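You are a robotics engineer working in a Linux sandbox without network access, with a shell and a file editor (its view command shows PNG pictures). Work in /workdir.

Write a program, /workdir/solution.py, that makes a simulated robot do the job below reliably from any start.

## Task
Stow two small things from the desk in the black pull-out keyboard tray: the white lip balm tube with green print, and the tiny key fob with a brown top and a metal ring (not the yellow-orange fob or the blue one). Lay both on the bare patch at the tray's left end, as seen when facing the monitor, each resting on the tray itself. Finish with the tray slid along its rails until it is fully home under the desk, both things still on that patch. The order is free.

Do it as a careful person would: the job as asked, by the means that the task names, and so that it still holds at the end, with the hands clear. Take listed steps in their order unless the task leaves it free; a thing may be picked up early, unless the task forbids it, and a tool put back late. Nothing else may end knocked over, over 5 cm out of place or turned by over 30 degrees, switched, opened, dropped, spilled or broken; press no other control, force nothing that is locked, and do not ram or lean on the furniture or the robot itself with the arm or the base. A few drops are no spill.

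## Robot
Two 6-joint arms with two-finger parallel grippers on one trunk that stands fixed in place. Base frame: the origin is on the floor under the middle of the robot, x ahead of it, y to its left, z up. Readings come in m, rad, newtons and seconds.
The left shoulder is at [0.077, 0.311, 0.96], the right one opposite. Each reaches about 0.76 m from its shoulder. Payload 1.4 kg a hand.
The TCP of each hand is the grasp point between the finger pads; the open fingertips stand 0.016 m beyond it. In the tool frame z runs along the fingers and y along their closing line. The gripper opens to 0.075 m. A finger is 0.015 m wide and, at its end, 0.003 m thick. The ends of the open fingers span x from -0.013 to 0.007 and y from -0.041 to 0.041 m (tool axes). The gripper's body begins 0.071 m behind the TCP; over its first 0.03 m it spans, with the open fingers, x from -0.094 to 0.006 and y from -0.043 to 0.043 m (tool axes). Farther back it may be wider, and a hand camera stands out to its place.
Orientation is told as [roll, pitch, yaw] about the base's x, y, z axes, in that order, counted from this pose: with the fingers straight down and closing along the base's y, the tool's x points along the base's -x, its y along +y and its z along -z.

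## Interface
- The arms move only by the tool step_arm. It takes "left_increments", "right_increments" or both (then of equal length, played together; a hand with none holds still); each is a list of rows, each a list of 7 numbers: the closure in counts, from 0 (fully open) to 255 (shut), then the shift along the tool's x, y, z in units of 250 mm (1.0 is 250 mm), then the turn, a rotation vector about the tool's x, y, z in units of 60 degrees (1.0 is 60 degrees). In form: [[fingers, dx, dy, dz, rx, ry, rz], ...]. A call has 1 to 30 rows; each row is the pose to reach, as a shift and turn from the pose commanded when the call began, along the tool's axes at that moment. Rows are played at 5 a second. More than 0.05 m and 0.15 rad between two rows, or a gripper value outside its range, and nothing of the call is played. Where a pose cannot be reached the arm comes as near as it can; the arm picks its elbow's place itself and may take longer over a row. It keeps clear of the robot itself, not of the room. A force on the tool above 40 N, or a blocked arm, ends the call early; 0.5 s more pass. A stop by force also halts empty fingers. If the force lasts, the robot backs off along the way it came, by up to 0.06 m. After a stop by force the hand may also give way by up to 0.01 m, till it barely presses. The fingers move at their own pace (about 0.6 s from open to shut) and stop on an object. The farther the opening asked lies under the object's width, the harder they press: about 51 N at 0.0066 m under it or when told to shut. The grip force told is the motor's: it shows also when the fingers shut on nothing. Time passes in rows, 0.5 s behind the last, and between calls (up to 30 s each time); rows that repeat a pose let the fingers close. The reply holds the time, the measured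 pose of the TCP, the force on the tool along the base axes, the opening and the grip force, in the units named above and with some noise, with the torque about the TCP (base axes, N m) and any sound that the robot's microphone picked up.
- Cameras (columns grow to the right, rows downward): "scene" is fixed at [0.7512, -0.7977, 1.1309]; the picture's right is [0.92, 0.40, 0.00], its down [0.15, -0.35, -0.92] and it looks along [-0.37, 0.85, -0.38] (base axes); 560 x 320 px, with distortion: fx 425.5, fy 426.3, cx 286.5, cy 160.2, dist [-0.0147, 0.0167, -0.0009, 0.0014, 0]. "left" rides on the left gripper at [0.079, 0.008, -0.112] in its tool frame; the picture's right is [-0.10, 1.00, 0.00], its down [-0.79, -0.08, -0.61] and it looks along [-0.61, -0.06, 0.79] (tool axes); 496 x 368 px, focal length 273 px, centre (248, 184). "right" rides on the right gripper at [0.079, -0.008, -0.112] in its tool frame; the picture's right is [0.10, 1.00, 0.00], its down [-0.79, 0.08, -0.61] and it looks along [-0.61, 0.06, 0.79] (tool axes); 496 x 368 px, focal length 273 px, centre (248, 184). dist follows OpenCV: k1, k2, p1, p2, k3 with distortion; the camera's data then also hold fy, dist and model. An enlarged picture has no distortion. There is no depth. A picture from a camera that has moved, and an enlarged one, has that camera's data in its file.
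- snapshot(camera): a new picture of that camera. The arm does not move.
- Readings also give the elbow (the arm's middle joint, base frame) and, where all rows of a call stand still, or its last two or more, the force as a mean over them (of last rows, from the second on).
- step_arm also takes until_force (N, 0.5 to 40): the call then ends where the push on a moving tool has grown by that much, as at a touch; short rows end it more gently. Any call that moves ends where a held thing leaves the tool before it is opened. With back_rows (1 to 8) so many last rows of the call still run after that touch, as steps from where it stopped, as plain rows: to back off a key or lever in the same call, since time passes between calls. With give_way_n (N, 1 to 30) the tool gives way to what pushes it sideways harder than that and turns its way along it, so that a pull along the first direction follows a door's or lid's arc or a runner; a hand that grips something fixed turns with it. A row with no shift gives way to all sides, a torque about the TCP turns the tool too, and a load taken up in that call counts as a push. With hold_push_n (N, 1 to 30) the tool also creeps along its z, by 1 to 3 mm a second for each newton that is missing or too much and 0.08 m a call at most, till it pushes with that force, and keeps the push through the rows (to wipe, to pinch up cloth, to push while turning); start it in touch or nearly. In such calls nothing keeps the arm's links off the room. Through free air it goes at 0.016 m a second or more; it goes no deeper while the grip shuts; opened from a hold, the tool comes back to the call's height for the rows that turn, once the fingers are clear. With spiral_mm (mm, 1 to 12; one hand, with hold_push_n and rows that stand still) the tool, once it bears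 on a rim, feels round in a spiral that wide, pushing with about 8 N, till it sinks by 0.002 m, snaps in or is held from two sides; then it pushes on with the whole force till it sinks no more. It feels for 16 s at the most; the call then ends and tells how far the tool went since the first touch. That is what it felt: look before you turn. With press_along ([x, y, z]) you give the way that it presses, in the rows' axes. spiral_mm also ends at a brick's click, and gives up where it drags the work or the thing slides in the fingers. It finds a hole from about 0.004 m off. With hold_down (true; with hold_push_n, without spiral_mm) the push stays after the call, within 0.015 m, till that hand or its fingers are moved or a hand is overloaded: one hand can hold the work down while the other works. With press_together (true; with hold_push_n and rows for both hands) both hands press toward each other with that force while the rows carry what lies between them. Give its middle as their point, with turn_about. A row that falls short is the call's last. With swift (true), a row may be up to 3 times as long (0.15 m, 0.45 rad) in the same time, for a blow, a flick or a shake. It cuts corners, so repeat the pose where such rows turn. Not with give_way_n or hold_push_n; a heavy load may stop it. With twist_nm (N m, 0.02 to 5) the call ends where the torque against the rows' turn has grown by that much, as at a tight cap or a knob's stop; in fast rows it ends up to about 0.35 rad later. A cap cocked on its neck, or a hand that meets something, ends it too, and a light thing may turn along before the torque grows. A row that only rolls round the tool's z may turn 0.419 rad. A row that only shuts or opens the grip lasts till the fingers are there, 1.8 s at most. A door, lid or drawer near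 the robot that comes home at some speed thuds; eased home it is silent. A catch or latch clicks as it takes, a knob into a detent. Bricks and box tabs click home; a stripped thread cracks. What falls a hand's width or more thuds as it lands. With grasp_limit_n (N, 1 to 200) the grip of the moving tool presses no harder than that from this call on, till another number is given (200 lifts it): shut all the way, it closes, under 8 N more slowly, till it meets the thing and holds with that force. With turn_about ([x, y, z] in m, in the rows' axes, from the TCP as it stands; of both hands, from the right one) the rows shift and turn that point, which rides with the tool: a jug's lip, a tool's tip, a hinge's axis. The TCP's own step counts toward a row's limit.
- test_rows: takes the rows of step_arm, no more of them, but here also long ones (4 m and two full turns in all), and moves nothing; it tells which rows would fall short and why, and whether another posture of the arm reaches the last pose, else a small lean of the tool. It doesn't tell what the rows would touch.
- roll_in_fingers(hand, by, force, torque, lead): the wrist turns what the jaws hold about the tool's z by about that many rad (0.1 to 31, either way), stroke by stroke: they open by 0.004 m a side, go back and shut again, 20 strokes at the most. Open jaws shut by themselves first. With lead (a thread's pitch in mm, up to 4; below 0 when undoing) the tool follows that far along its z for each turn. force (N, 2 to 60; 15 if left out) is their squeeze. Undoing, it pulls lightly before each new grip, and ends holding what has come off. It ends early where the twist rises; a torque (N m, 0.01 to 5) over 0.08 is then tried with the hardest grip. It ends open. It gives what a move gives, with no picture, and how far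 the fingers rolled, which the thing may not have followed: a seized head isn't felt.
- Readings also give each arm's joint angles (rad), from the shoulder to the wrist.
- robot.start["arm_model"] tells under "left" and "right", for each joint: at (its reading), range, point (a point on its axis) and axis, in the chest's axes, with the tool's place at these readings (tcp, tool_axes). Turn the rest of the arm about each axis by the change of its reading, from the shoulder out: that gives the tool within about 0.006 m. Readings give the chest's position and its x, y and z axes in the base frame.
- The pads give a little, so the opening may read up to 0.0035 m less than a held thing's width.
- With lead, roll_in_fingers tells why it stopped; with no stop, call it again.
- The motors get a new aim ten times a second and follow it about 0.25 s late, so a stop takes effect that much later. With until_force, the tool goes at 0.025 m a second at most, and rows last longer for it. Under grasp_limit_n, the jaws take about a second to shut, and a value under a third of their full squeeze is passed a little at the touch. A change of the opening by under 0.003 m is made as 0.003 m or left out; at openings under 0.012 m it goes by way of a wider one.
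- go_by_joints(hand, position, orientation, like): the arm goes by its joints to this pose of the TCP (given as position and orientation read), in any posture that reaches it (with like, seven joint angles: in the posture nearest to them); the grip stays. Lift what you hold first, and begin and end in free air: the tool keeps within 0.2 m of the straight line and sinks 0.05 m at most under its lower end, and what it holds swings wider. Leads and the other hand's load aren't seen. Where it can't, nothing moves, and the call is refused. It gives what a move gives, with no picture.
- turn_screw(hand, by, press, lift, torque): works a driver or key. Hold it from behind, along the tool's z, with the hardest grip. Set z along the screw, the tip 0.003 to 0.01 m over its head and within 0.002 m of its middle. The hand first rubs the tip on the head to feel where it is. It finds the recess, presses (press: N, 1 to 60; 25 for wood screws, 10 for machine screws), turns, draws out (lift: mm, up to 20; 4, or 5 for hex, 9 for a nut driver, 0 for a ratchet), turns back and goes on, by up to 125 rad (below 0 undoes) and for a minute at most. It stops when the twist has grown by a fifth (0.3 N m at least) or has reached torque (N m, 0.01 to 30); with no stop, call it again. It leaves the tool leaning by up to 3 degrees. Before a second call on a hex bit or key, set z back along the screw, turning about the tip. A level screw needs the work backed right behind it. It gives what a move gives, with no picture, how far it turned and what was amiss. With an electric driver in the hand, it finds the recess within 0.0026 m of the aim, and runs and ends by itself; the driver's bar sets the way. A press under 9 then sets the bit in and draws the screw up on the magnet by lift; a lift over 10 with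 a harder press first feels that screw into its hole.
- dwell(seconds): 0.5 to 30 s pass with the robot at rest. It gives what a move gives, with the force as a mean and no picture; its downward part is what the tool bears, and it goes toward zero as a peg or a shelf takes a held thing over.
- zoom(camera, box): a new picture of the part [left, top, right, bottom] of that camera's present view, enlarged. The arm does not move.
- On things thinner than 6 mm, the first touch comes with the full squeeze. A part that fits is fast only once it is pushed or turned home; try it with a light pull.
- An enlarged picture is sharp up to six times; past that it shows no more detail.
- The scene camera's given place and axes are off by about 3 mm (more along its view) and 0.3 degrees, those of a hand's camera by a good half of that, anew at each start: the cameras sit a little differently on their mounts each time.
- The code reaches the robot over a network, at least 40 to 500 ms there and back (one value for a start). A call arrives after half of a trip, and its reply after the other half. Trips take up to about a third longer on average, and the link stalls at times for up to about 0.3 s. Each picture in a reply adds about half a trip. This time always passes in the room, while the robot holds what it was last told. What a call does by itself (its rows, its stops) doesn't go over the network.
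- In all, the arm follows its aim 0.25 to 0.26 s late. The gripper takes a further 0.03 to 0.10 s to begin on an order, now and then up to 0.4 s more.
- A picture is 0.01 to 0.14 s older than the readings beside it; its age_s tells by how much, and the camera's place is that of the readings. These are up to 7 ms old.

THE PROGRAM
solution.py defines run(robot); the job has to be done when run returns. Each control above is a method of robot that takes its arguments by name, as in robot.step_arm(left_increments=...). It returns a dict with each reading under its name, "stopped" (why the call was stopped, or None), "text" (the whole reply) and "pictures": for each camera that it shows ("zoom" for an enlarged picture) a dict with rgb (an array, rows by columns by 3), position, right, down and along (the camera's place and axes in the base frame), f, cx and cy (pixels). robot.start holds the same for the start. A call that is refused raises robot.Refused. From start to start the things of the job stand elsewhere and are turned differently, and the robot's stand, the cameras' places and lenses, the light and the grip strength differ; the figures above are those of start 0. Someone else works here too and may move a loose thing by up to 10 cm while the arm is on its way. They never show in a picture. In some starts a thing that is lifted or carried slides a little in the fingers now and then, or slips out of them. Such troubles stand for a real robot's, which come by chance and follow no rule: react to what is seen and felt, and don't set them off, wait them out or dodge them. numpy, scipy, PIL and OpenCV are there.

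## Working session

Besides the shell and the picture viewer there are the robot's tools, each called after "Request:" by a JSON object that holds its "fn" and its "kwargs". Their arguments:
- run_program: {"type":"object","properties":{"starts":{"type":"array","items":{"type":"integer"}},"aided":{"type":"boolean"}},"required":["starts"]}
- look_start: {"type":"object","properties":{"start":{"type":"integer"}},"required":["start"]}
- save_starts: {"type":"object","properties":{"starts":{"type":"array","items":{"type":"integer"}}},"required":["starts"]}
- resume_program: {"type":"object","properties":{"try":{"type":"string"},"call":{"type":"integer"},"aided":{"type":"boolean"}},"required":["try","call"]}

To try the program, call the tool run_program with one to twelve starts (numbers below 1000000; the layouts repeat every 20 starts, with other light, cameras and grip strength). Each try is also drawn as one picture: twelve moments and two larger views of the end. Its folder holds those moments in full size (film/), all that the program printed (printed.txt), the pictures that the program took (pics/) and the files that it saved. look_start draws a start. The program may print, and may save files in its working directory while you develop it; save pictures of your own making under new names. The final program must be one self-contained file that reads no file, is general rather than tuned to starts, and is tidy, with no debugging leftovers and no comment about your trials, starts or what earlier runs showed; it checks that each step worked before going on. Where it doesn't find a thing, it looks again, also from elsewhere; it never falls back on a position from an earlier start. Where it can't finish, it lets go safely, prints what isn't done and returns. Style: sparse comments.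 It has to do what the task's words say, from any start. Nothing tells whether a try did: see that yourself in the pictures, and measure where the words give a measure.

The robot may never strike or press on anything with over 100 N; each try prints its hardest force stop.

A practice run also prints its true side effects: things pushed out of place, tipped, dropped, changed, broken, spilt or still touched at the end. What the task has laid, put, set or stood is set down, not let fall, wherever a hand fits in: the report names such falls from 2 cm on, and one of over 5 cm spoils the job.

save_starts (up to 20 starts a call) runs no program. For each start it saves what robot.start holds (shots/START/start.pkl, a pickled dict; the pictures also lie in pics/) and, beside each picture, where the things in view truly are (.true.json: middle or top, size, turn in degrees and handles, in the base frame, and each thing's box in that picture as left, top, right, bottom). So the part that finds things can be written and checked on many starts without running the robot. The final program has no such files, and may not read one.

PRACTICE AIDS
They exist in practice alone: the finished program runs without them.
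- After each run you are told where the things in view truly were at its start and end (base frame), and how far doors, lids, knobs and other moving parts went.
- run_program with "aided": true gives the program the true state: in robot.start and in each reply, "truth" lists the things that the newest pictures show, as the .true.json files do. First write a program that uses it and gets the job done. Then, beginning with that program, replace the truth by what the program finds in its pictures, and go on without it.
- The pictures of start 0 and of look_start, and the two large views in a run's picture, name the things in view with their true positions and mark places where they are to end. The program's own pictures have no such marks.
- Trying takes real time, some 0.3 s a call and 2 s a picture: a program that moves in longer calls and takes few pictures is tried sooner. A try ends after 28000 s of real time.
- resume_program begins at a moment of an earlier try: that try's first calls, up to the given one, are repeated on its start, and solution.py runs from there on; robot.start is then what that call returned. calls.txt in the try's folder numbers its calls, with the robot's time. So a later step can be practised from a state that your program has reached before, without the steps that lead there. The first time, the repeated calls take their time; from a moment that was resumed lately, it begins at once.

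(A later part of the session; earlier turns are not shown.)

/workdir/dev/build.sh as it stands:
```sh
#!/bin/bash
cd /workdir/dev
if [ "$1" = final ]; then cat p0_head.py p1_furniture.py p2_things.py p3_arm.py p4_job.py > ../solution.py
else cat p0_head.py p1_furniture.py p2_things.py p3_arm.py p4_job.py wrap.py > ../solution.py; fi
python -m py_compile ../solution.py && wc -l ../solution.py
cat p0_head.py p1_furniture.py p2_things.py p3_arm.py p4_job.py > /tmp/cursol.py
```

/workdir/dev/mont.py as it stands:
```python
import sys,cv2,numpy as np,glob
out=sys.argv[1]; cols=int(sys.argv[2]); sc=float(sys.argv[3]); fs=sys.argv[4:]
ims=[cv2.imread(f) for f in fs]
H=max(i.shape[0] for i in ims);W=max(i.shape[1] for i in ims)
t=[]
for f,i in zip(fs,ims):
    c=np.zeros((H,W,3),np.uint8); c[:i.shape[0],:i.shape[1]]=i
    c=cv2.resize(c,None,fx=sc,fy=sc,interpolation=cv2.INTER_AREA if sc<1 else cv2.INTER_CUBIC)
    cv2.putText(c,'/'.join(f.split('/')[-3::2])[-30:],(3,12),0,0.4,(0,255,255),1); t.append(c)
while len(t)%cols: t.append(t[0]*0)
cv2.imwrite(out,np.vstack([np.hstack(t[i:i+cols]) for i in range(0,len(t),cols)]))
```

```bash
cd /workdir/runs/029_start829; ls . film pics | head -80; tail -60 calls.txt; cat ../../dev/wrap.py
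```

```text
.:
calls.txt
film
film.png
pics
printed.txt
solution.py

film:
00_0s.png
01_19s.png
02_36s.png
03_56s.png
04_73s.png
05_91s.png
06_108s.png
07_129s.png
08_155s.png
09_184s.png
10_216s.png
11_249s.png

pics:
000_left.json
000_left.png
000_right.json
000_right.png
000_scene.json
000_scene.png
002_scene.json
002_scene.png
004_right.json
004_right.png
010_left.json
010_left.png
012_left.json
012_left.png
016_left.json
016_left.png
018_zoom.json
018_zoom.png
020_zoom.json
020_zoom.png
039_zoom.json
039_zoom.png
068_zoom.json
068_zoom.png
073_zoom.json
073_zoom.png
075_zoom.json
075_zoom.png
092_zoom.json
092_zoom.png
121_zoom.json
121_zoom.png
154_zoom.json
154_zoom.png
114 153.0 s step_arm
115 153.8 s step_arm
116 154.6 s step_arm
117 155.4 s step_arm
118 156.2 s step_arm
119 157.0 s step_arm
120 157.8 s step_arm
121 158.6 s step_arm
122 159.4 s step_arm
123 160.2 s step_arm
124 161.0 s step_arm
125 161.8 s step_arm
126 162.6 s step_arm
127 163.4 s step_arm
128 164.6 s step_arm
129 167.8 s step_arm
130 169.6 s step_arm
131 169.7 s zoom
132 172.4 s step_arm
133 174.2 s step_arm
134 176.0 s step_arm
135 178.0 s step_arm
136 179.8 s step_arm
137 181.8 s step_arm
138 183.6 s step_arm
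139 185.4 s step_arm
140 187.2 s step_arm
141 188.9 s step_arm
142 190.7 s step_arm
143 192.5 s step_arm
144 194.3 s step_arm
145 196.3 s step_arm
146 198.3 s step_arm
147 200.1 s step_arm
148 201.9 s step_arm
149 203.8 s step_arm
150 205.6 s step_arm
151 207.6 s step_arm
152 210.3 s step_arm
153 212.3 s step_arm
154 214.5 s step_arm
155 216.4 s step_arm
156 218.3 s step_arm
157 220.1 s step_arm
158 221.8 s step_arm
159 223.6 s step_arm
160 225.4 s step_arm
161 227.4 s step_arm
162 229.2 s step_arm
163 231.0 s step_arm
164 232.8 s step_arm
165 234.6 s step_arm
166 236.4 s step_arm
167 238.2 s step_arm
168 240.0 s step_arm
169 241.8 s step_arm
170 243.6 s step_arm
171 244.9 s step_arm
172 246.7 s step_arm
173 249.1 s step_arm


# ---- development logging
import pickle, time, traceback
np.set_printoptions(precision=4, suppress=True, linewidth=200)
_LOG = []
_VIEWS = []
_S = {}
def _truth(name):
    t = _S.get("truth") or []
    if isinstance(t, dict): t = t.get("things", [])
    f = _S["job"].left.frame
    out = None
    for x in t:
        if x["name"] == name and "centre" in x:
            out = [f.point(x["centre"]), x.get("yaw"), x.get("tilt"), x.get("now")]
    return out
def _t():
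    fb, f, b, c = (_truth(n) for n in ("brown key fob's button", "brown key fob", "lip balm", "lip balm cap"))
    s = ""
    if f: s += f" |fob {fb[0] if fb else f[0]} yaw {(f[1]-45+180)%360-180:.0f} tilt {f[2]}" + (f" btn {fb[3]}" if fb and abs(fb[3])>0.0005 else "")
    if b and c: s += f" |balm {b[0]*0.74+c[0]*0.26} yaw {np.degrees(np.arctan2(*(b[0]-c[0])[1::-1])):.0f} tilt {b[2]}"
    return s
def _ang(rot):
    h, p, r = Rotation.from_matrix(rot @ FINGERS_DOWN).as_euler("ZYX", degrees=True)
    return f"({h:.0f},{-p:.0f},{-r:.0f})"
def _fmt(v):
    if isinstance(v, Sighting): return f"S({v.x:.4f} {v.y:.4f} {np.degrees(wrap(v.angle)):.0f} lv{v.level:.4f} sc{v.score:.2f} L{Fob.LIES.index(v.lie)})"
    if isinstance(v, tuple) and len(v) == 2 and getattr(v[1], "shape", 0) == (3, 3): return f"{v[0]}{_ang(v[1])}"
    if isinstance(v, Thing): return v.name
    if isinstance(v, View): return "view"
    if isinstance(v, np.ndarray) and v.ndim > 1: return "arr"
    return str(v)[:80]
_DROPS = False
_REPICK = False
_TUMBLE = 0
def _drop_now(s, name, kw):
    job = _S["job"]
    if not _DROPS: return None
    if "plan" not in _S:
        rng = np.random.default_rng(int(abs(s.start["left_position"][0]) * 1e4))
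        _S["plan"] = [(int(rng.integers(2, 6)), rng.uniform(0.3, 1.0)) for _ in range(2)]; _S["k"] = 0; _S["done"] = set()
    if not job.holding: _S["k"] = 0; return None
    _S["k"] += 1
    which = len(job.laid)
    if which < 2 and which not in _S["done"] and _S["k"] + 1 == _S["plan"][which][0] and "left_increments" in kw:
        _S["done"].add(which); return _S["plan"][which][1]
class _Proxy:
    def __init__(s, robot):
        s.r, s.start, s.Refused, s.n = robot, robot.start, robot.Refused, 0
        _S["truth"] = robot.start.get("truth"); _LOG.append(("start", {}, robot.start, None))
    def __getattr__(s, name):
        def call(**kw):
            drop = _drop_now(s, name, kw)
            if drop:
                rows = [list(x) for x in kw["left_increments"]]
                rows = rows[:max(1, int(len(rows) * drop))]
                rows = rows[:28] + [[165] + rows[:28][-1][1:]] * 2
                s.r.step_arm(left_increments=rows)
                r = dict(s.r.step_arm(left_increments=[[255, 0, 0, 0, 0, 0, 0]] * 2)); r["stopped"] = "dev drop"
                print("   !! dev drop at", _S["job"].left.frame.point(r["left_position"]))
            else:
                r = getattr(s.r, name)(**kw)
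            s.n += 1; _S["n"] = s.n
            if r.get("truth"): _S["truth"] = r["truth"]
            _S["clock"] = r.get("clock", _S.get("clock"))
            f = _S["job"].left.frame
            _LOG.append((name, kw, r, (f.origin, f.axes)))
            extra = [l for l in r["text"].split("\n") if l.startswith(("heard", "stopped")) or "short" in l or "reach" in l]
            if extra: print("   !!", s.n, extra)
            return r
        return call
def _spy(cls, name, state=False, truth=False):
    f = getattr(cls, name)
    def g(self, *a, **k):
        t = time.process_time(); r = f(self, *a, **k); t = time.process_time() - t
        arm = self if isinstance(self, Arm) else None
        st = f" @{_fmt(arm.pose)} d{np.round((arm.aim[0]-arm.pose[0])*1000)} F{np.round(arm.force)} w{arm.width}" if state else ""
        print(f"[{_S.get('n',0)} t{_S.get('clock',0)}] {name}({', '.join(_fmt(x) for x in a[:2] if not isinstance(x, np.ndarray) or x.size<4)}) -> {_fmt(r)}{st}{_t() if truth else ''}" + (f" cpu{t:.1f}" if t > 1 else ""))
        return r
    setattr(cls, name, g)
for _n in ("travel", "settle", "touch_down", "set_opening"): _spy(Arm, _n, True, _n in ("touch_down", "set_opening"))
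for _n in ("spot", "check", "straddle", "let_go", "undisturbed"): _spy(Job, _n, truth=True)
for _n in ("plan_place", "carry", "locate_tray", "hover", "feel_tray", "push", "search", "pick", "withdraw_right"): _spy(Job, _n)
_find_tray = find_tray
def find_tray(view):
    r = _find_tray(view)
    print("find_tray", r, match(view, greyness(view.rgb), CORNER_PATTERN, TRAY_TOP, (TRAY_LEFT, TRAY_FRONT), np.radians(np.arange(-8, 9)), 0.06, 0.001))
    return r
_find = Thing.find
def _f(self, view, level, area, known=None):
    r = _find(self, view, level, area, known)
    if r and self.name == 'key fob': _VIEWS.append((view, level, area, r.xy, Fob.LIES.index(r.lie), area[1] - area[0] < 0.13, _S.get('truth'), _S['job'].left.frame.origin, _S['job'].left.frame.axes, _S['n']))
    if level == TRAY_TOP: print("   aside", self.name, _fmt(r))
    return r
Thing.find = _f
_init = Job.__init__
def _i(self, robot): _S["job"] = self; _init(self, robot)
Job.__init__ = _i
_move = Arm.move
def _m(self, *a, **k):
    r = _move(self, *a, **k)
    if self.side == "right" and self.pose[0][2] < 0.62:
        t = _truth("keyboard tray")
        print(f"  push [{_S['n']}] @{_fmt(self.pose)} d{np.round((self.aim[0]-self.pose[0])*1000)} F{np.round(self.force)} tray {t[3] if t else None}")
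    return r
Arm.move = _m
_check = Job.check
def _c(self, thing):
    _check(self, thing)
    if _REPICK and thing.name == "lip balm" and not _S.get("re"):
        _S["re"] = True; self.laid.remove(thing)
Job.check = _c
_carry = Job.carry
def _ca(self, place):
    arm = self.left
    if _TUMBLE and len(self.laid) == 1 and _S.get("tumbles", 0) < _TUMBLE:
        _S["tumbles"] = _S.get("tumbles", 0) + 1
        rng = _S.setdefault("rng", np.random.default_rng(int(abs(self.robot.start["left_position"][0]) * 1e4) + 1))
        arm.lift(0.05)
        pose = arm.near((-0.22, 0.17, 0.765), tool(rng.uniform(0, 90), rng.uniform(-12, 55), rng.uniform(-35, 35)))
        arm.travel(pose); arm.set_opening(PARTED, rows=2); arm.set_opening(PARTED, rows=4)
        self.failures[self.things[1]] = -1
        print("   !! tumbled", _t().split("|balm")[0])
        return False
    return _carry(self, place)
Job.carry = _ca
_run = run
def run(robot):
    try:
        import contextlib, io
        buf = io.StringIO()
        try:
            with contextlib.redirect_stdout(buf):
                _run(_Proxy(robot))
        finally:
            open("trace.txt", "w").write(buf.getvalue())
            print("\n".join([l.split(" |")[0][:110] for l in buf.getvalue().split("\n") if l.startswith(("   !!", "Done", "Not done")) or "-> False" in l or ("-> None" in l and not any(k in l for k in ("let_go", "locate_", "check(", "spot(", "withdraw")))][-8:])[-700:])
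        for x in (robot.start.get("truth") or []):
            if "top" in x and x["name"] == "keyboard tray": print("true origin in final frame", _S["job"].left.frame.point(x["top"]))
    except Exception:
        traceback.print_exc(); print(traceback.format_exc())
    finally:
        pickle.dump(_LOG, open("log.pkl", "wb"))
        pickle.dump([({k: (x.astype(np.uint8) if k == "rgb" else x) for k, x in v[0].__dict__.items()}, *v[1:]) for v in _VIEWS], open("views.pkl", "wb"))
```

View /workdir/runs/029_start829/film.png

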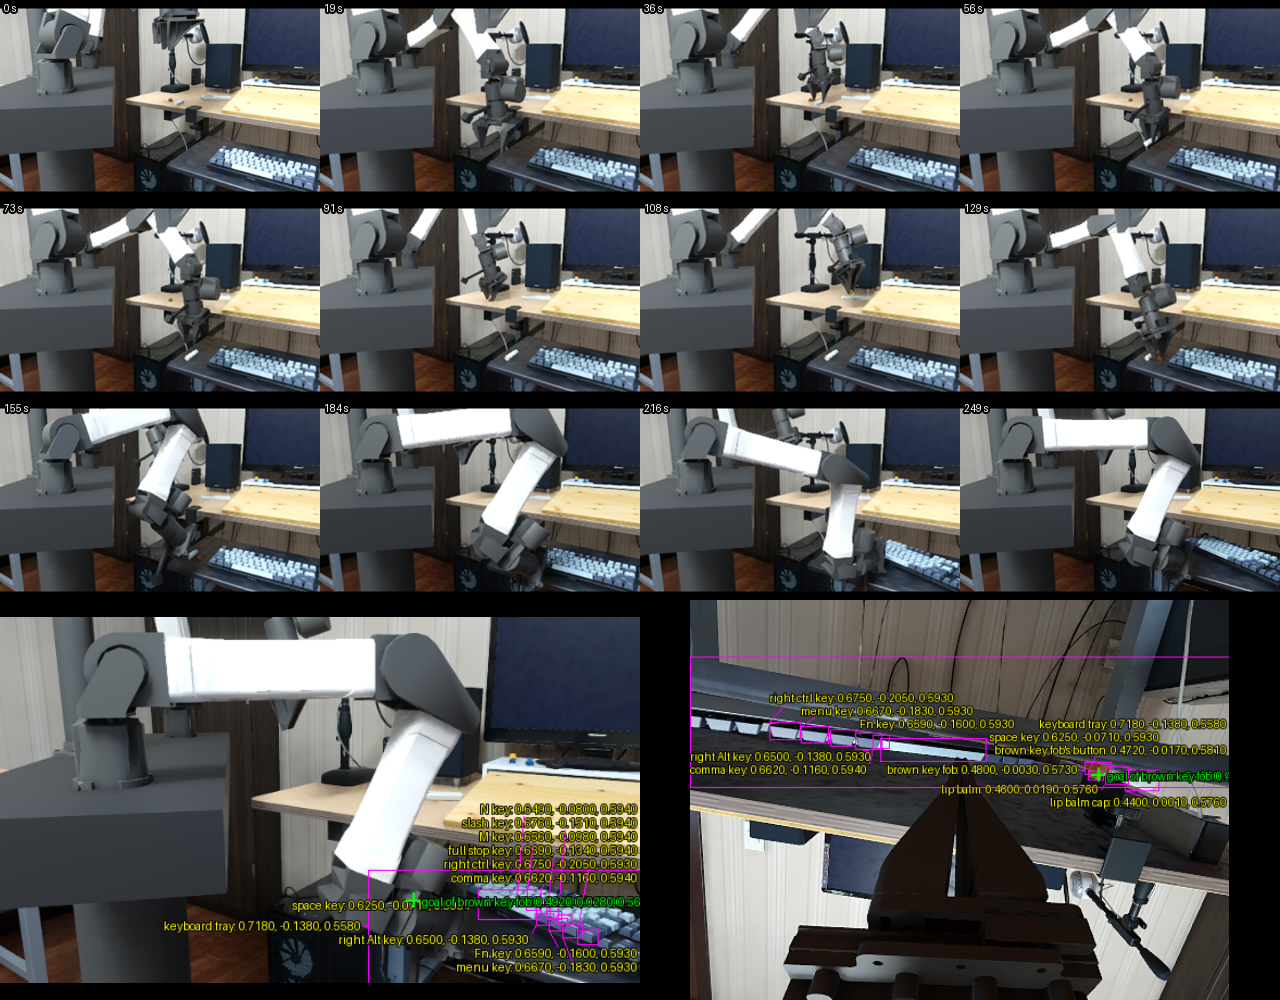

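```bash
cd /workdir; cp solution.py dev/final_v3.py; mkdir -p dev/bak4; cp dev/p?_*.py dev/bak4/; dev/build.sh; cat dev/pushstat.py; cd runs/029_start829/film; python ../../../dev/mont.py /tmp/m.png 2 1.5 08_155s.png 09_184s.png 10_216s.png 11_249s.png
```

```text
1298 ../solution.py
import re,sys,glob,numpy as np
def arr(s): return np.array([float(v) for v in s.split()])
for pat in sys.argv[1:]:
  for d in sorted(glob.glob(pat)):
    try: T=open(d+'/trace.txt').read().split('\n')
    except Exception: continue
    rows=[]; seg=[]
    for l in T:
        m=re.match(r'  push \[\d+\] @\[(.*?)\]\((.*?)\) d\[(.*?)\] F\[(.*?)\] tray (.*)',l)
        if m and m.group(5)!='None': seg.append((arr(m.group(1)),arr(m.group(2).replace(',',' ')),arr(m.group(3)),arr(m.group(4)),float(m.group(5))))
        if 'feel_tray' in l: seg=[]
        m=re.search(r'push\(<.*>, (.*)\) -> (\w+)',l)
        if m:
            h=float(m.group(1)); S=[s for s in seg if s[3][1]<-5]; seg=[]
            if not S: continue
            mv=[s for s in S if s[4]<S[0][4]-.002] or S
            pick=[S[0],mv[0],mv[len(mv)//3],mv[2*len(mv)//3],mv[-1]]
            print(d[5:].ljust(12),m.group(2)[0],f'x{S[0][0][0]:.2f} h{h*1000:.0f}',' | '.join(f"{s[4]*1000:3.0f}: z{(s[0][2]-h)*1000:+3.0f} p{s[1][1]:.0f} d{s[2][1]:3.0f},{s[2][2]:2.0f} F{-s[3][1]:2.0f},{s[3][2]:2.0f}" for s in pick))
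```

Request:
{"fn": "run_program", "kwargs": {"starts": [829], "aided": true}}

```text
start 829: the program ran to its end; ended at 253 s after 177 calls; force stops 1, the hardest at 40 N; side effects: keyboard was pushed out of place; picture: runs/030_start829/film.png
truly, at the start (base frame, m): lip balm middle [0.432, 0.205, 0.715], turned -45.0 degrees; keyboard tray top [0.451, -0.012, 0.568], turned -45.0 degrees; brown key fob middle [0.391, 0.272, 0.712], turned -61.0 degrees; keyboard tray middle [0.678, -0.178, 0.558], slid to 0.24 (shut 0.0, open 0.24); brown key fob's button middle [0.406, 0.267, 0.72], slid to -0.0 (shut 0.0, open 0.004); lip balm cap middle [0.413, 0.186, 0.715], turned -45.0 degrees; white remote's on button middle [0.573, 0.284, 0.723], slid to -0.0 (shut 0.0, open 0.001); left clamp knob middle [0.477, 0.127, 0.637], turned to 0.0 degrees (shut 0.0, open 90.0); left ctrl key middle [0.462, -0.111, 0.593], slid to -0.0 (shut 0.0, open 0.004); white remote control middle [0.624, 0.267, 0.715], turned 72.0 degrees; microphone boom middle [0.506, 0.563, 1.003], turned to -0.0 degrees (shut 0.0, open 35.0); left shift key middle [0.482, -0.104, 0.594], slid to -0.0 (shut 0.0, open 0.004); caps lock key middle [0.492, -0.088, 0.595], slid to -0.0 (shut 0.0, open 0.004); system key middle [0.478, -0.128, 0.593], slid to -0.0 (shut 0.0, open 0.004); Tab key middle [0.504, -0.072, 0.597], slid to -0.0 (shut 0.0, open 0.004); tick key middle [0.514, -0.056, 0.598], slid to -0.0 (shut 0.0, open 0.004)
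truly, at the end (base frame, m): lip balm middle [0.458, 0.018, 0.576], turned -47.0 degrees; keyboard tray top [0.489, 0.025, 0.568], turned -45.0 degrees; brown key fob middle [0.469, -0.014, 0.573], turned -155.0 degrees; keyboard tray middle [0.716, -0.14, 0.558], slid to 0.1871 (shut 0.0, open 0.24); brown key fob's button middle [0.463, -0.028, 0.581], slid to -0.0 (shut 0.0, open 0.004); right Alt key middle [0.648, -0.142, 0.593], slid to -0.0 (shut 0.0, open 0.004); lip balm cap middle [0.438, 0.0, 0.576], turned -47.0 degrees; Fn key middle [0.656, -0.164, 0.593], slid to -0.0 (shut 0.0, open 0.004); space key middle [0.623, -0.075, 0.593], slid to -0.0 (shut 0.0, open 0.004); menu key middle [0.664, -0.186, 0.593], slid to -0.0 (shut 0.0, open 0.004); comma key middle [0.66, -0.12, 0.594], slid to -0.0 (shut 0.0, open 0.004); M key middle [0.653, -0.102, 0.594], slid to -0.0 (shut 0.0, open 0.004); full stop key middle [0.666, -0.137, 0.594], slid to -0.0 (shut 0.0, open 0.004); right ctrl key middle [0.673, -0.209, 0.593], slid to -0.0 (shut 0.0, open 0.004); N key middle [0.646, -0.084, 0.594], slid to -0.0 (shut 0.0, open 0.004); slash key middle [0.673, -0.155, 0.594], slid to -0.0 (shut 0.0, open 0.004)
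truly, parts that move: keyboard tray slides from 0 (shut) to 240 (open) mm: 240 at the start, 187 to 240 on the way, 187.1 at the end; brown key fob's button slides from 0 (shut) to 4 (open) mm: -0 at the start, -0 to -0 on the way, -0 at the end; white remote's on button slides from 0 (shut) to 1 (open) mm: -0 at the start, -0 to -0 on the way, -0 at the end; left clamp knob turns from 0 (shut) to 90 (open) degrees: 0 at the start, 0 to 0 on the way, 0 at the end; left ctrl key slides from 0 (shut) to 4 (open) mm: -0 at the start, -0 to -0 on the way, -0 at the end; microphone boom turns from 0 (shut) to 35 (open) degrees: -0 at the start, -0 to -0 on the way, -0 at the end; left shift key slides from 0 (shut) to 4 (open) mm: -0 at the start, -0 to -0 on the way, -0 at the end; caps lock key slides from 0 (shut) to 4 (open) mm: -0 at the start, -0 to -0 on the way, -0 at the end
   !! 3 ['right hand out of reach, approached as far as the arm can: row 2 (row 2: joint 4 at its end (1 is at
[129 t164.6] touch_down(0.5559999999999999) -> None @[ 0.0243 -0.0998  0.5543](89,45,-0) d[ 1.  2. -1.] F[0. 1
   !! 175 ['stopped in row 4 (right hand): the force on the tool passed its limit at 40 N (the readings are fr
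Done: the key fob and the lip balm lie on the patch, and the tray is home.
true origin in final frame [0.0008 0.002  0.568 ]
```

View /tmp/m.png

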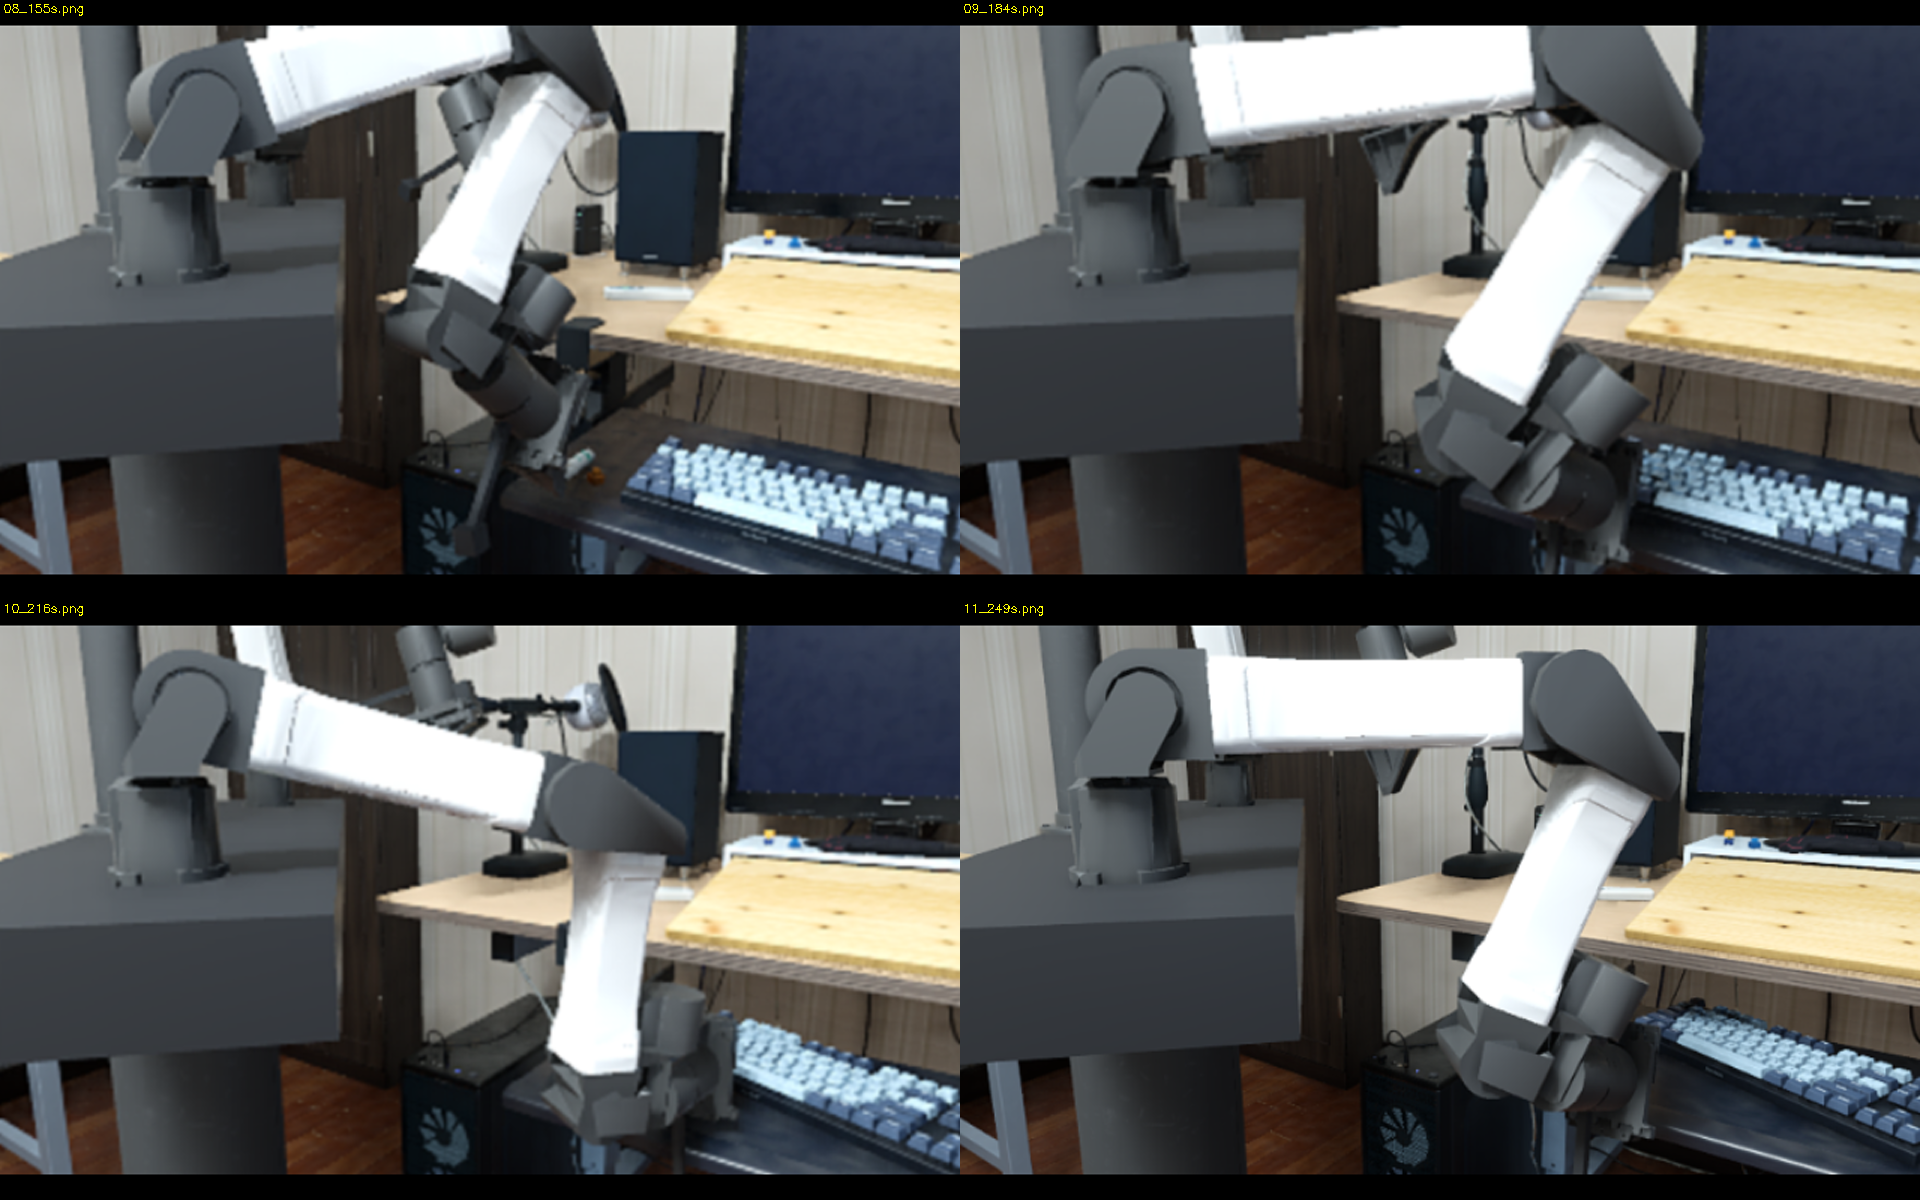

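```bash
cd /workdir; grep -n "" runs/030_start829/trace.txt | sed -n '/set_opening(0.0)/,$p' | tail -85 | cut -c1-200
```

```text
55:[103 t132.1] let_go() -> None |fob [ 0.023  -0.0523  0.581 ] yaw 160 tilt 3 |balm [-0.0142 -0.0317  0.576 ] yaw 91 tilt 89
56:[104 t132.1] spot(lip balm, view) -> S(-0.0087 -0.0376 92 lv0.5669 sc0.75 L0) |fob [ 0.023  -0.0523  0.581 ] yaw 160 tilt 3 |balm [-0.0142 -0.0317  0.576 ] yaw 91 tilt 89
57:[104 t132.1] spot(key fob, view) -> S(0.0257 -0.0562 161 lv0.5669 sc0.64 L0) |fob [ 0.023  -0.0523  0.581 ] yaw 160 tilt 3 |balm [-0.0142 -0.0317  0.576 ] yaw 91 tilt 89
58:[104 t132.1] check(key fob) -> None |fob [ 0.023  -0.0523  0.581 ] yaw 160 tilt 3 |balm [-0.0142 -0.0317  0.576 ] yaw 91 tilt 89
59:[105 t135.4] travel([-0.13 -0.03  0.8 ](0,24,-0)) -> True @[-0.1298 -0.0326  0.7994](-0,24,0) d[-0.  3.  1.] F[ 3.  1. -1.] w0.032
60:[106 t140.0] set_opening(0.0) -> True @[ 0.1401 -0.3641  0.9699](48,-0,-0) d[1. 0. 0.] F[-1.  1.  1.] w0.0 |fob [ 0.023  -0.0523  0.581 ] yaw 160 tilt 3 |balm [-0.0142 -0.0317  0.576 ] yaw 91 tilt 
61:[108 t147.2] travel([ 0.025 -0.098  0.673](90,45,-0), (-0.05, 0.3, -0.35, -0.05, 0.7, 1.0)) -> True @[ 0.0251 -0.102   0.6725](89,44,-1) d[-0.  4.  1.] F[ 2. -1.  4.] w0.0 cpu1.5
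62:  push [109] @[ 0.0242 -0.1003  0.6128](89,45,-0) d[1. 2. 0.] F[3. 0. 4.] tray 0.24
63:[109 t148.6] settle([ 0.025 -0.098  0.613](90,45,-0), 0.003) -> True @[ 0.0242 -0.1003  0.6128](89,45,-0) d[1. 2. 0.] F[3. 0. 4.] w0.0
64:  push [110] @[ 0.0247 -0.1005  0.6103](89,44,-0) d[ 0.  3. -0.] F[1. 0. 4.] tray 0.24
65:  push [111] @[ 0.0243 -0.1002  0.6073](89,44,-0) d[ 1.  2. -0.] F[ 0. -0.  2.] tray 0.24
66:  push [112] @[ 0.024  -0.1006  0.6043](89,45,-0) d[ 1.  3. -0.] F[0. 0. 5.] tray 0.24
67:  push [113] @[ 0.0253 -0.0995  0.6013](89,45,-0) d[-0.  2. -0.] F[-0.  2.  5.] tray 0.24
68:  push [114] @[ 0.0249 -0.1001  0.5985](89,44,-0) d[ 0.  2. -0.] F[1. 1. 2.] tray 0.24
69:  push [115] @[ 0.0246 -0.1     0.5948](89,44,-0) d[0. 2. 0.] F[0. 1. 4.] tray 0.24
70:  push [116] @[ 0.0249 -0.1003  0.5917](89,44,-0) d[0. 2. 0.] F[-0.  1.  2.] tray 0.24
71:  push [117] @[ 0.0247 -0.1     0.59  ](89,44,-0) d[ 0.  2. -1.] F[ 0. -0.  3.] tray 0.24
72:  push [118] @[ 0.0244 -0.0998  0.5866](89,45,-0) d[ 1.  2. -1.] F[0. 0. 4.] tray 0.24
73:  push [119] @[ 0.0244 -0.1005  0.5838](89,45,-0) d[ 1.  3. -1.] F[-1.  1.  2.] tray 0.24
74:  push [120] @[ 0.0246 -0.1008  0.581 ](89,44,-0) d[ 0.  3. -1.] F[0. 1. 2.] tray 0.24
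75:  push [121] @[ 0.0245 -0.1006  0.578 ](89,45,-0) d[ 1.  3. -1.] F[-0. -0.  2.] tray 0.24
76:  push [122] @[ 0.0242 -0.1008  0.5746](89,45,-0) d[ 1.  3. -1.] F[-0.  0.  4.] tray 0.24
77:  push [123] @[ 0.0245 -0.1012  0.5717](89,45,-0) d[ 1.  3. -1.] F[1. 0. 2.] tray 0.24
78:  push [124] @[ 0.0242 -0.1006  0.569 ](89,45,-0) d[ 1.  3. -1.] F[-1.  0.  1.] tray 0.24
79:  push [125] @[ 0.024  -0.1006  0.5661](89,45,-0) d[ 1.  3. -1.] F[-0.  0.  2.] tray 0.24
80:  push [126] @[ 0.0245 -0.1008  0.5632](89,45,-0) d[ 0.  3. -1.] F[ 1. -0.  3.] tray 0.24
81:  push [127] @[ 0.0244 -0.1002  0.56  ](89,45,-0) d[ 1.  2. -1.] F[1. 0. 3.] tray 0.24
82:  push [128] @[ 0.0242 -0.0998  0.5572](89,45,-0) d[ 1.  2. -1.] F[ 1. -0.  3.] tray 0.24
83:  push [129] @[ 0.0243 -0.0998  0.5543](89,45,-0) d[ 1.  2. -1.] F[0. 1. 3.] tray 0.24
84:[129 t164.6] touch_down(0.5559999999999999) -> None @[ 0.0243 -0.0998  0.5543](89,45,-0) d[ 1.  2. -1.] F[0. 1. 3.] w0.0 |fob [ 0.023  -0.0523  0.581 ] yaw 160 tilt 3 |balm [-0.0142 -0.0317  0.576 
85:  push [130] @[ 0.024  -0.1011  0.5795](89,45,-0) d[1. 3. 3.] F[-0. -0. -3.] tray 0.24
86:[130 t165.7] feel_tray() -> 0.563 cpu1.6
87:  push [131] @[ 0.1358 -0.1572  0.6   ](89,55,-1) d[4. 4. 3.] F[-2.  1. -2.] tray 0.24
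88:  push [132] @[ 0.1386 -0.1545  0.5644](89,56,-1) d[ 1.  1. -1.] F[-0. -0.  3.] tray 0.24
89:[132 t170.7] settle([ 0.14  -0.153  0.563](90,56,0)) -> True @[ 0.1386 -0.1545  0.5644](89,56,-1) d[ 1.  1. -1.] F[-0. -0.  3.] w0.0
90:   aside lip balm S(-0.0158 -0.0356 92 lv0.5680 sc0.83 L0)
91:   aside key fob S(0.0192 -0.0605 161 lv0.5680 sc0.86 L0)
92:[133 t170.7] undisturbed() -> True |fob [ 0.016  -0.0377  0.573 ] yaw 160 tilt 3
93:[134 t173.5] travel([-0.27  0.02  0.88](20,15,0)) -> True @[-0.2702  0.0195  0.881 ](20,15,0) d[ 0.  1. -1.] F[ 3.  1. -0.] w0.032
94:  push [135] @[ 0.1403 -0.1484  0.5639](90,56,0) d[-0.  1. -1.] F[ 1. -1.  2.] tray 0.24
95:  push [136] @[ 0.1401 -0.144   0.5636](90,56,0) d[-0.  3. -1.] F[ 0. -1.  1.] tray 0.24
96:  push [137] @[ 0.1375 -0.1397  0.5632](90,56,-0) d[3. 5. 1.] F[-0. -2. -1.] tray 0.24
97:  push [138] @[ 0.1368 -0.1349  0.5627](90,56,-0) d[3. 6. 3.] F[ 0. -2. -2.] tray 0.24
98:  push [139] @[ 0.1367 -0.1296  0.5637](90,56,-1) d[3. 7. 4.] F[-1. -2. -3.] tray 0.24
99:  push [140] @[ 0.1366 -0.1233  0.563 ](90,56,-1) d[3. 6. 4.] F[-1. -1. -3.] tray 0.24
100:  push [141] @[ 0.1373 -0.1172  0.5633](90,56,-0) d[3. 6. 4.] F[-1. -2. -2.] tray 0.24
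101:  push [142] @[ 0.1392 -0.1099  0.5647](90,56,-0) d[1. 5. 2.] F[ 0. -1.  0.] tray 0.24
102:  push [143] @[ 0.1416 -0.0865  0.5661](91,59,0) d[-2.  1. -1.] F[-0. -1.  2.] tray 0.24
103:  push [144] @[ 0.1415 -0.0677  0.5624](90,62,0) d[-2.  3. -1.] F[ 1. -0.  2.] tray 0.24
104:  push [145] @[ 0.1406 -0.0472  0.5664](90,65,-0) d[-1.  2. -1.] F[ 1. -2.  6.] tray 0.24
105:  push [146] @[ 0.141  -0.0277  0.5627](91,67,0) d[-1.  3. -2.] F[-1. -1.  5.] tray 0.24
106:  push [147] @[ 0.1415 -0.0197  0.5566](86,68,-3) d[-1. 15.  8.] F[ 0. -6.  4.] tray 0.2399
107:  push [148] @[ 0.1424 -0.0092  0.5565](88,68,-2) d[-2. 10.  4.] F[-0. -5.  4.] tray 0.2399
108:  push [149] @[0.139  0.0141 0.5559](89,72,-2) d[1. 7. 2.] F[-0. -4.  4.] tray 0.2392
109:  push [150] @[0.1388 0.0297 0.5548](85,75,-6) d[ 1. 11.  1.] F[ -1. -11.  12.] tray 0.2371
110:  push [151] @[0.1373 0.0513 0.5547](86,76,-4) d[ 3. 10.  5.] F[ -3. -11.   8.] tray 0.2364
111:  push [152] @[0.137 0.07  0.554](87,79,-4) d[ 3. 11.  5.] F[-1. -7.  6.] tray 0.2358
112:  push [153] @[0.1367 0.076  0.5547](87,80,-4) d[ 3. 11.  6.] F[-2. -9.  7.] tray 0.2357
113:  push [154] @[0.1373 0.0765 0.5538](85,80,-5) d[ 3. 14.  6.] F[ -4. -14.  14.] tray 0.2357
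114:  push [155] @[0.1374 0.0767 0.5538](85,80,-5) d[ 3. 16.  9.] F[ -3. -13.  11.] tray 0.2356
115:  push [156] @[0.1373 0.0769 0.5533](85,80,-5) d[ 3. 19. 11.] F[ -5. -18.  16.] tray 0.2356
116:  push [157] @[0.1375 0.0771 0.553 ](85,80,-5) d[ 2. 22. 14.] F[ -5. -19.  14.] tray 0.2355
117:  push [158] @[0.1375 0.0774 0.553 ](85,80,-5) d[ 3. 25. 16.] F[ -4. -20.  13.] tray 0.2354
118:  push [159] @[0.1374 0.0776 0.553 ](85,80,-6) d[ 3. 27. 18.] F[ -4. -20.  14.] tray 0.2353
119:  push [160] @[0.1375 0.0782 0.5529](84,80,-6) d[ 2. 30. 19.] F[ -5. -22.  14.] tray 0.2347
120:  push [161] @[0.137  0.0799 0.5527](83,80,-8) d[ 3. 31. 20.] F[ -5. -24.  15.] tray 0.2332
121:  push [162] @[0.1371 0.0824 0.5528](81,80,-10) d[ 3. 32. 20.] F[ -4. -23.  16.] tray 0.2306
122:  push [163] @[0.1371 0.0869 0.5527](80,80,-11) d[ 3. 30. 21.] F[ -6. -23.  17.] tray 0.2262
123:  push [164] @[0.137  0.0906 0.5528](79,80,-12) d[ 3. 29. 20.] F[ -5. -22.  18.] tray 0.2224
124:  push [165] @[0.1377 0.0954 0.5525](76,80,-14) d[ 2. 28. 20.] F[ -6. -24.  20.] tray 0.2176
125:  push [166] @[0.1383 0.0987 0.5523](74,81,-16) d[ 2. 27. 20.] F[ -8. -26.  22.] tray 0.2144
126:  push [167] @[0.1391 0.1021 0.5525](75,81,-15) d[ 1. 27. 20.] F[ -5. -24.  19.] tray 0.211
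127:  push [168] @[0.1392 0.1053 0.5522](75,82,-16) d[ 1. 27. 20.] F[ -7. -23.  18.] tray 0.2079
128:  push [169] @[0.1391 0.1086 0.5524](75,82,-16) d[ 1. 26. 20.] F[ -6. -24.  18.] tray 0.2046
129:  push [170] @[0.139  0.111  0.5522](75,82,-16) d[ 1. 27. 20.] F[ -5. -23.  17.] tray 0.2021
130:  push [171] @[0.1387 0.1149 0.5523](75,82,-16) d[ 1. 26. 20.] F[ -6. -24.  18.] tray 0.1986
131:  push [172] @[0.1386 0.1187 0.552 ](75,82,-16) d[ 1. 25. 20.] F[ -7. -24.  18.] tray 0.1946
132:  push [173] @[0.1385 0.1207 0.5519](74,82,-16) d[ 1. 26. 20.] F[ -6. -24.  18.] tray 0.1927
133:  push [174] @[0.1381 0.1243 0.5521](74,82,-16) d[ 2. 26. 21.] F[ -6. -24.  18.] tray 0.1892
134:   !! 175 ['stopped in row 4 (right hand): the force on the tool passed its limit at 40 N (the readings are from after the stop); the commanded pose is now the measured one']
135:  push [175] @[0.1377 0.1249 0.5543](72,82,-19) d[0. 0. 0.] F[-2. -4.  7.] tray 0.187
136:[175 t249.1] push(<function Job.plan_push.<locals>.<lambda> at 0x7fe72620d760>, 0.563) -> True
137:  push [176] @[0.1381 0.0832 0.554 ](92,82,2) d[ 2. -3.  0.] F[ 0.  3. -5.] tray 0.187
138:  push [177] @[ 0.1367 -0.0493  0.5601](89,64,-1) d[3. 1. 7.] F[-0.  0. -4.] tray 0.1871
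139:Done: the key fob and the lip balm lie on the patch, and the tray is home.
```

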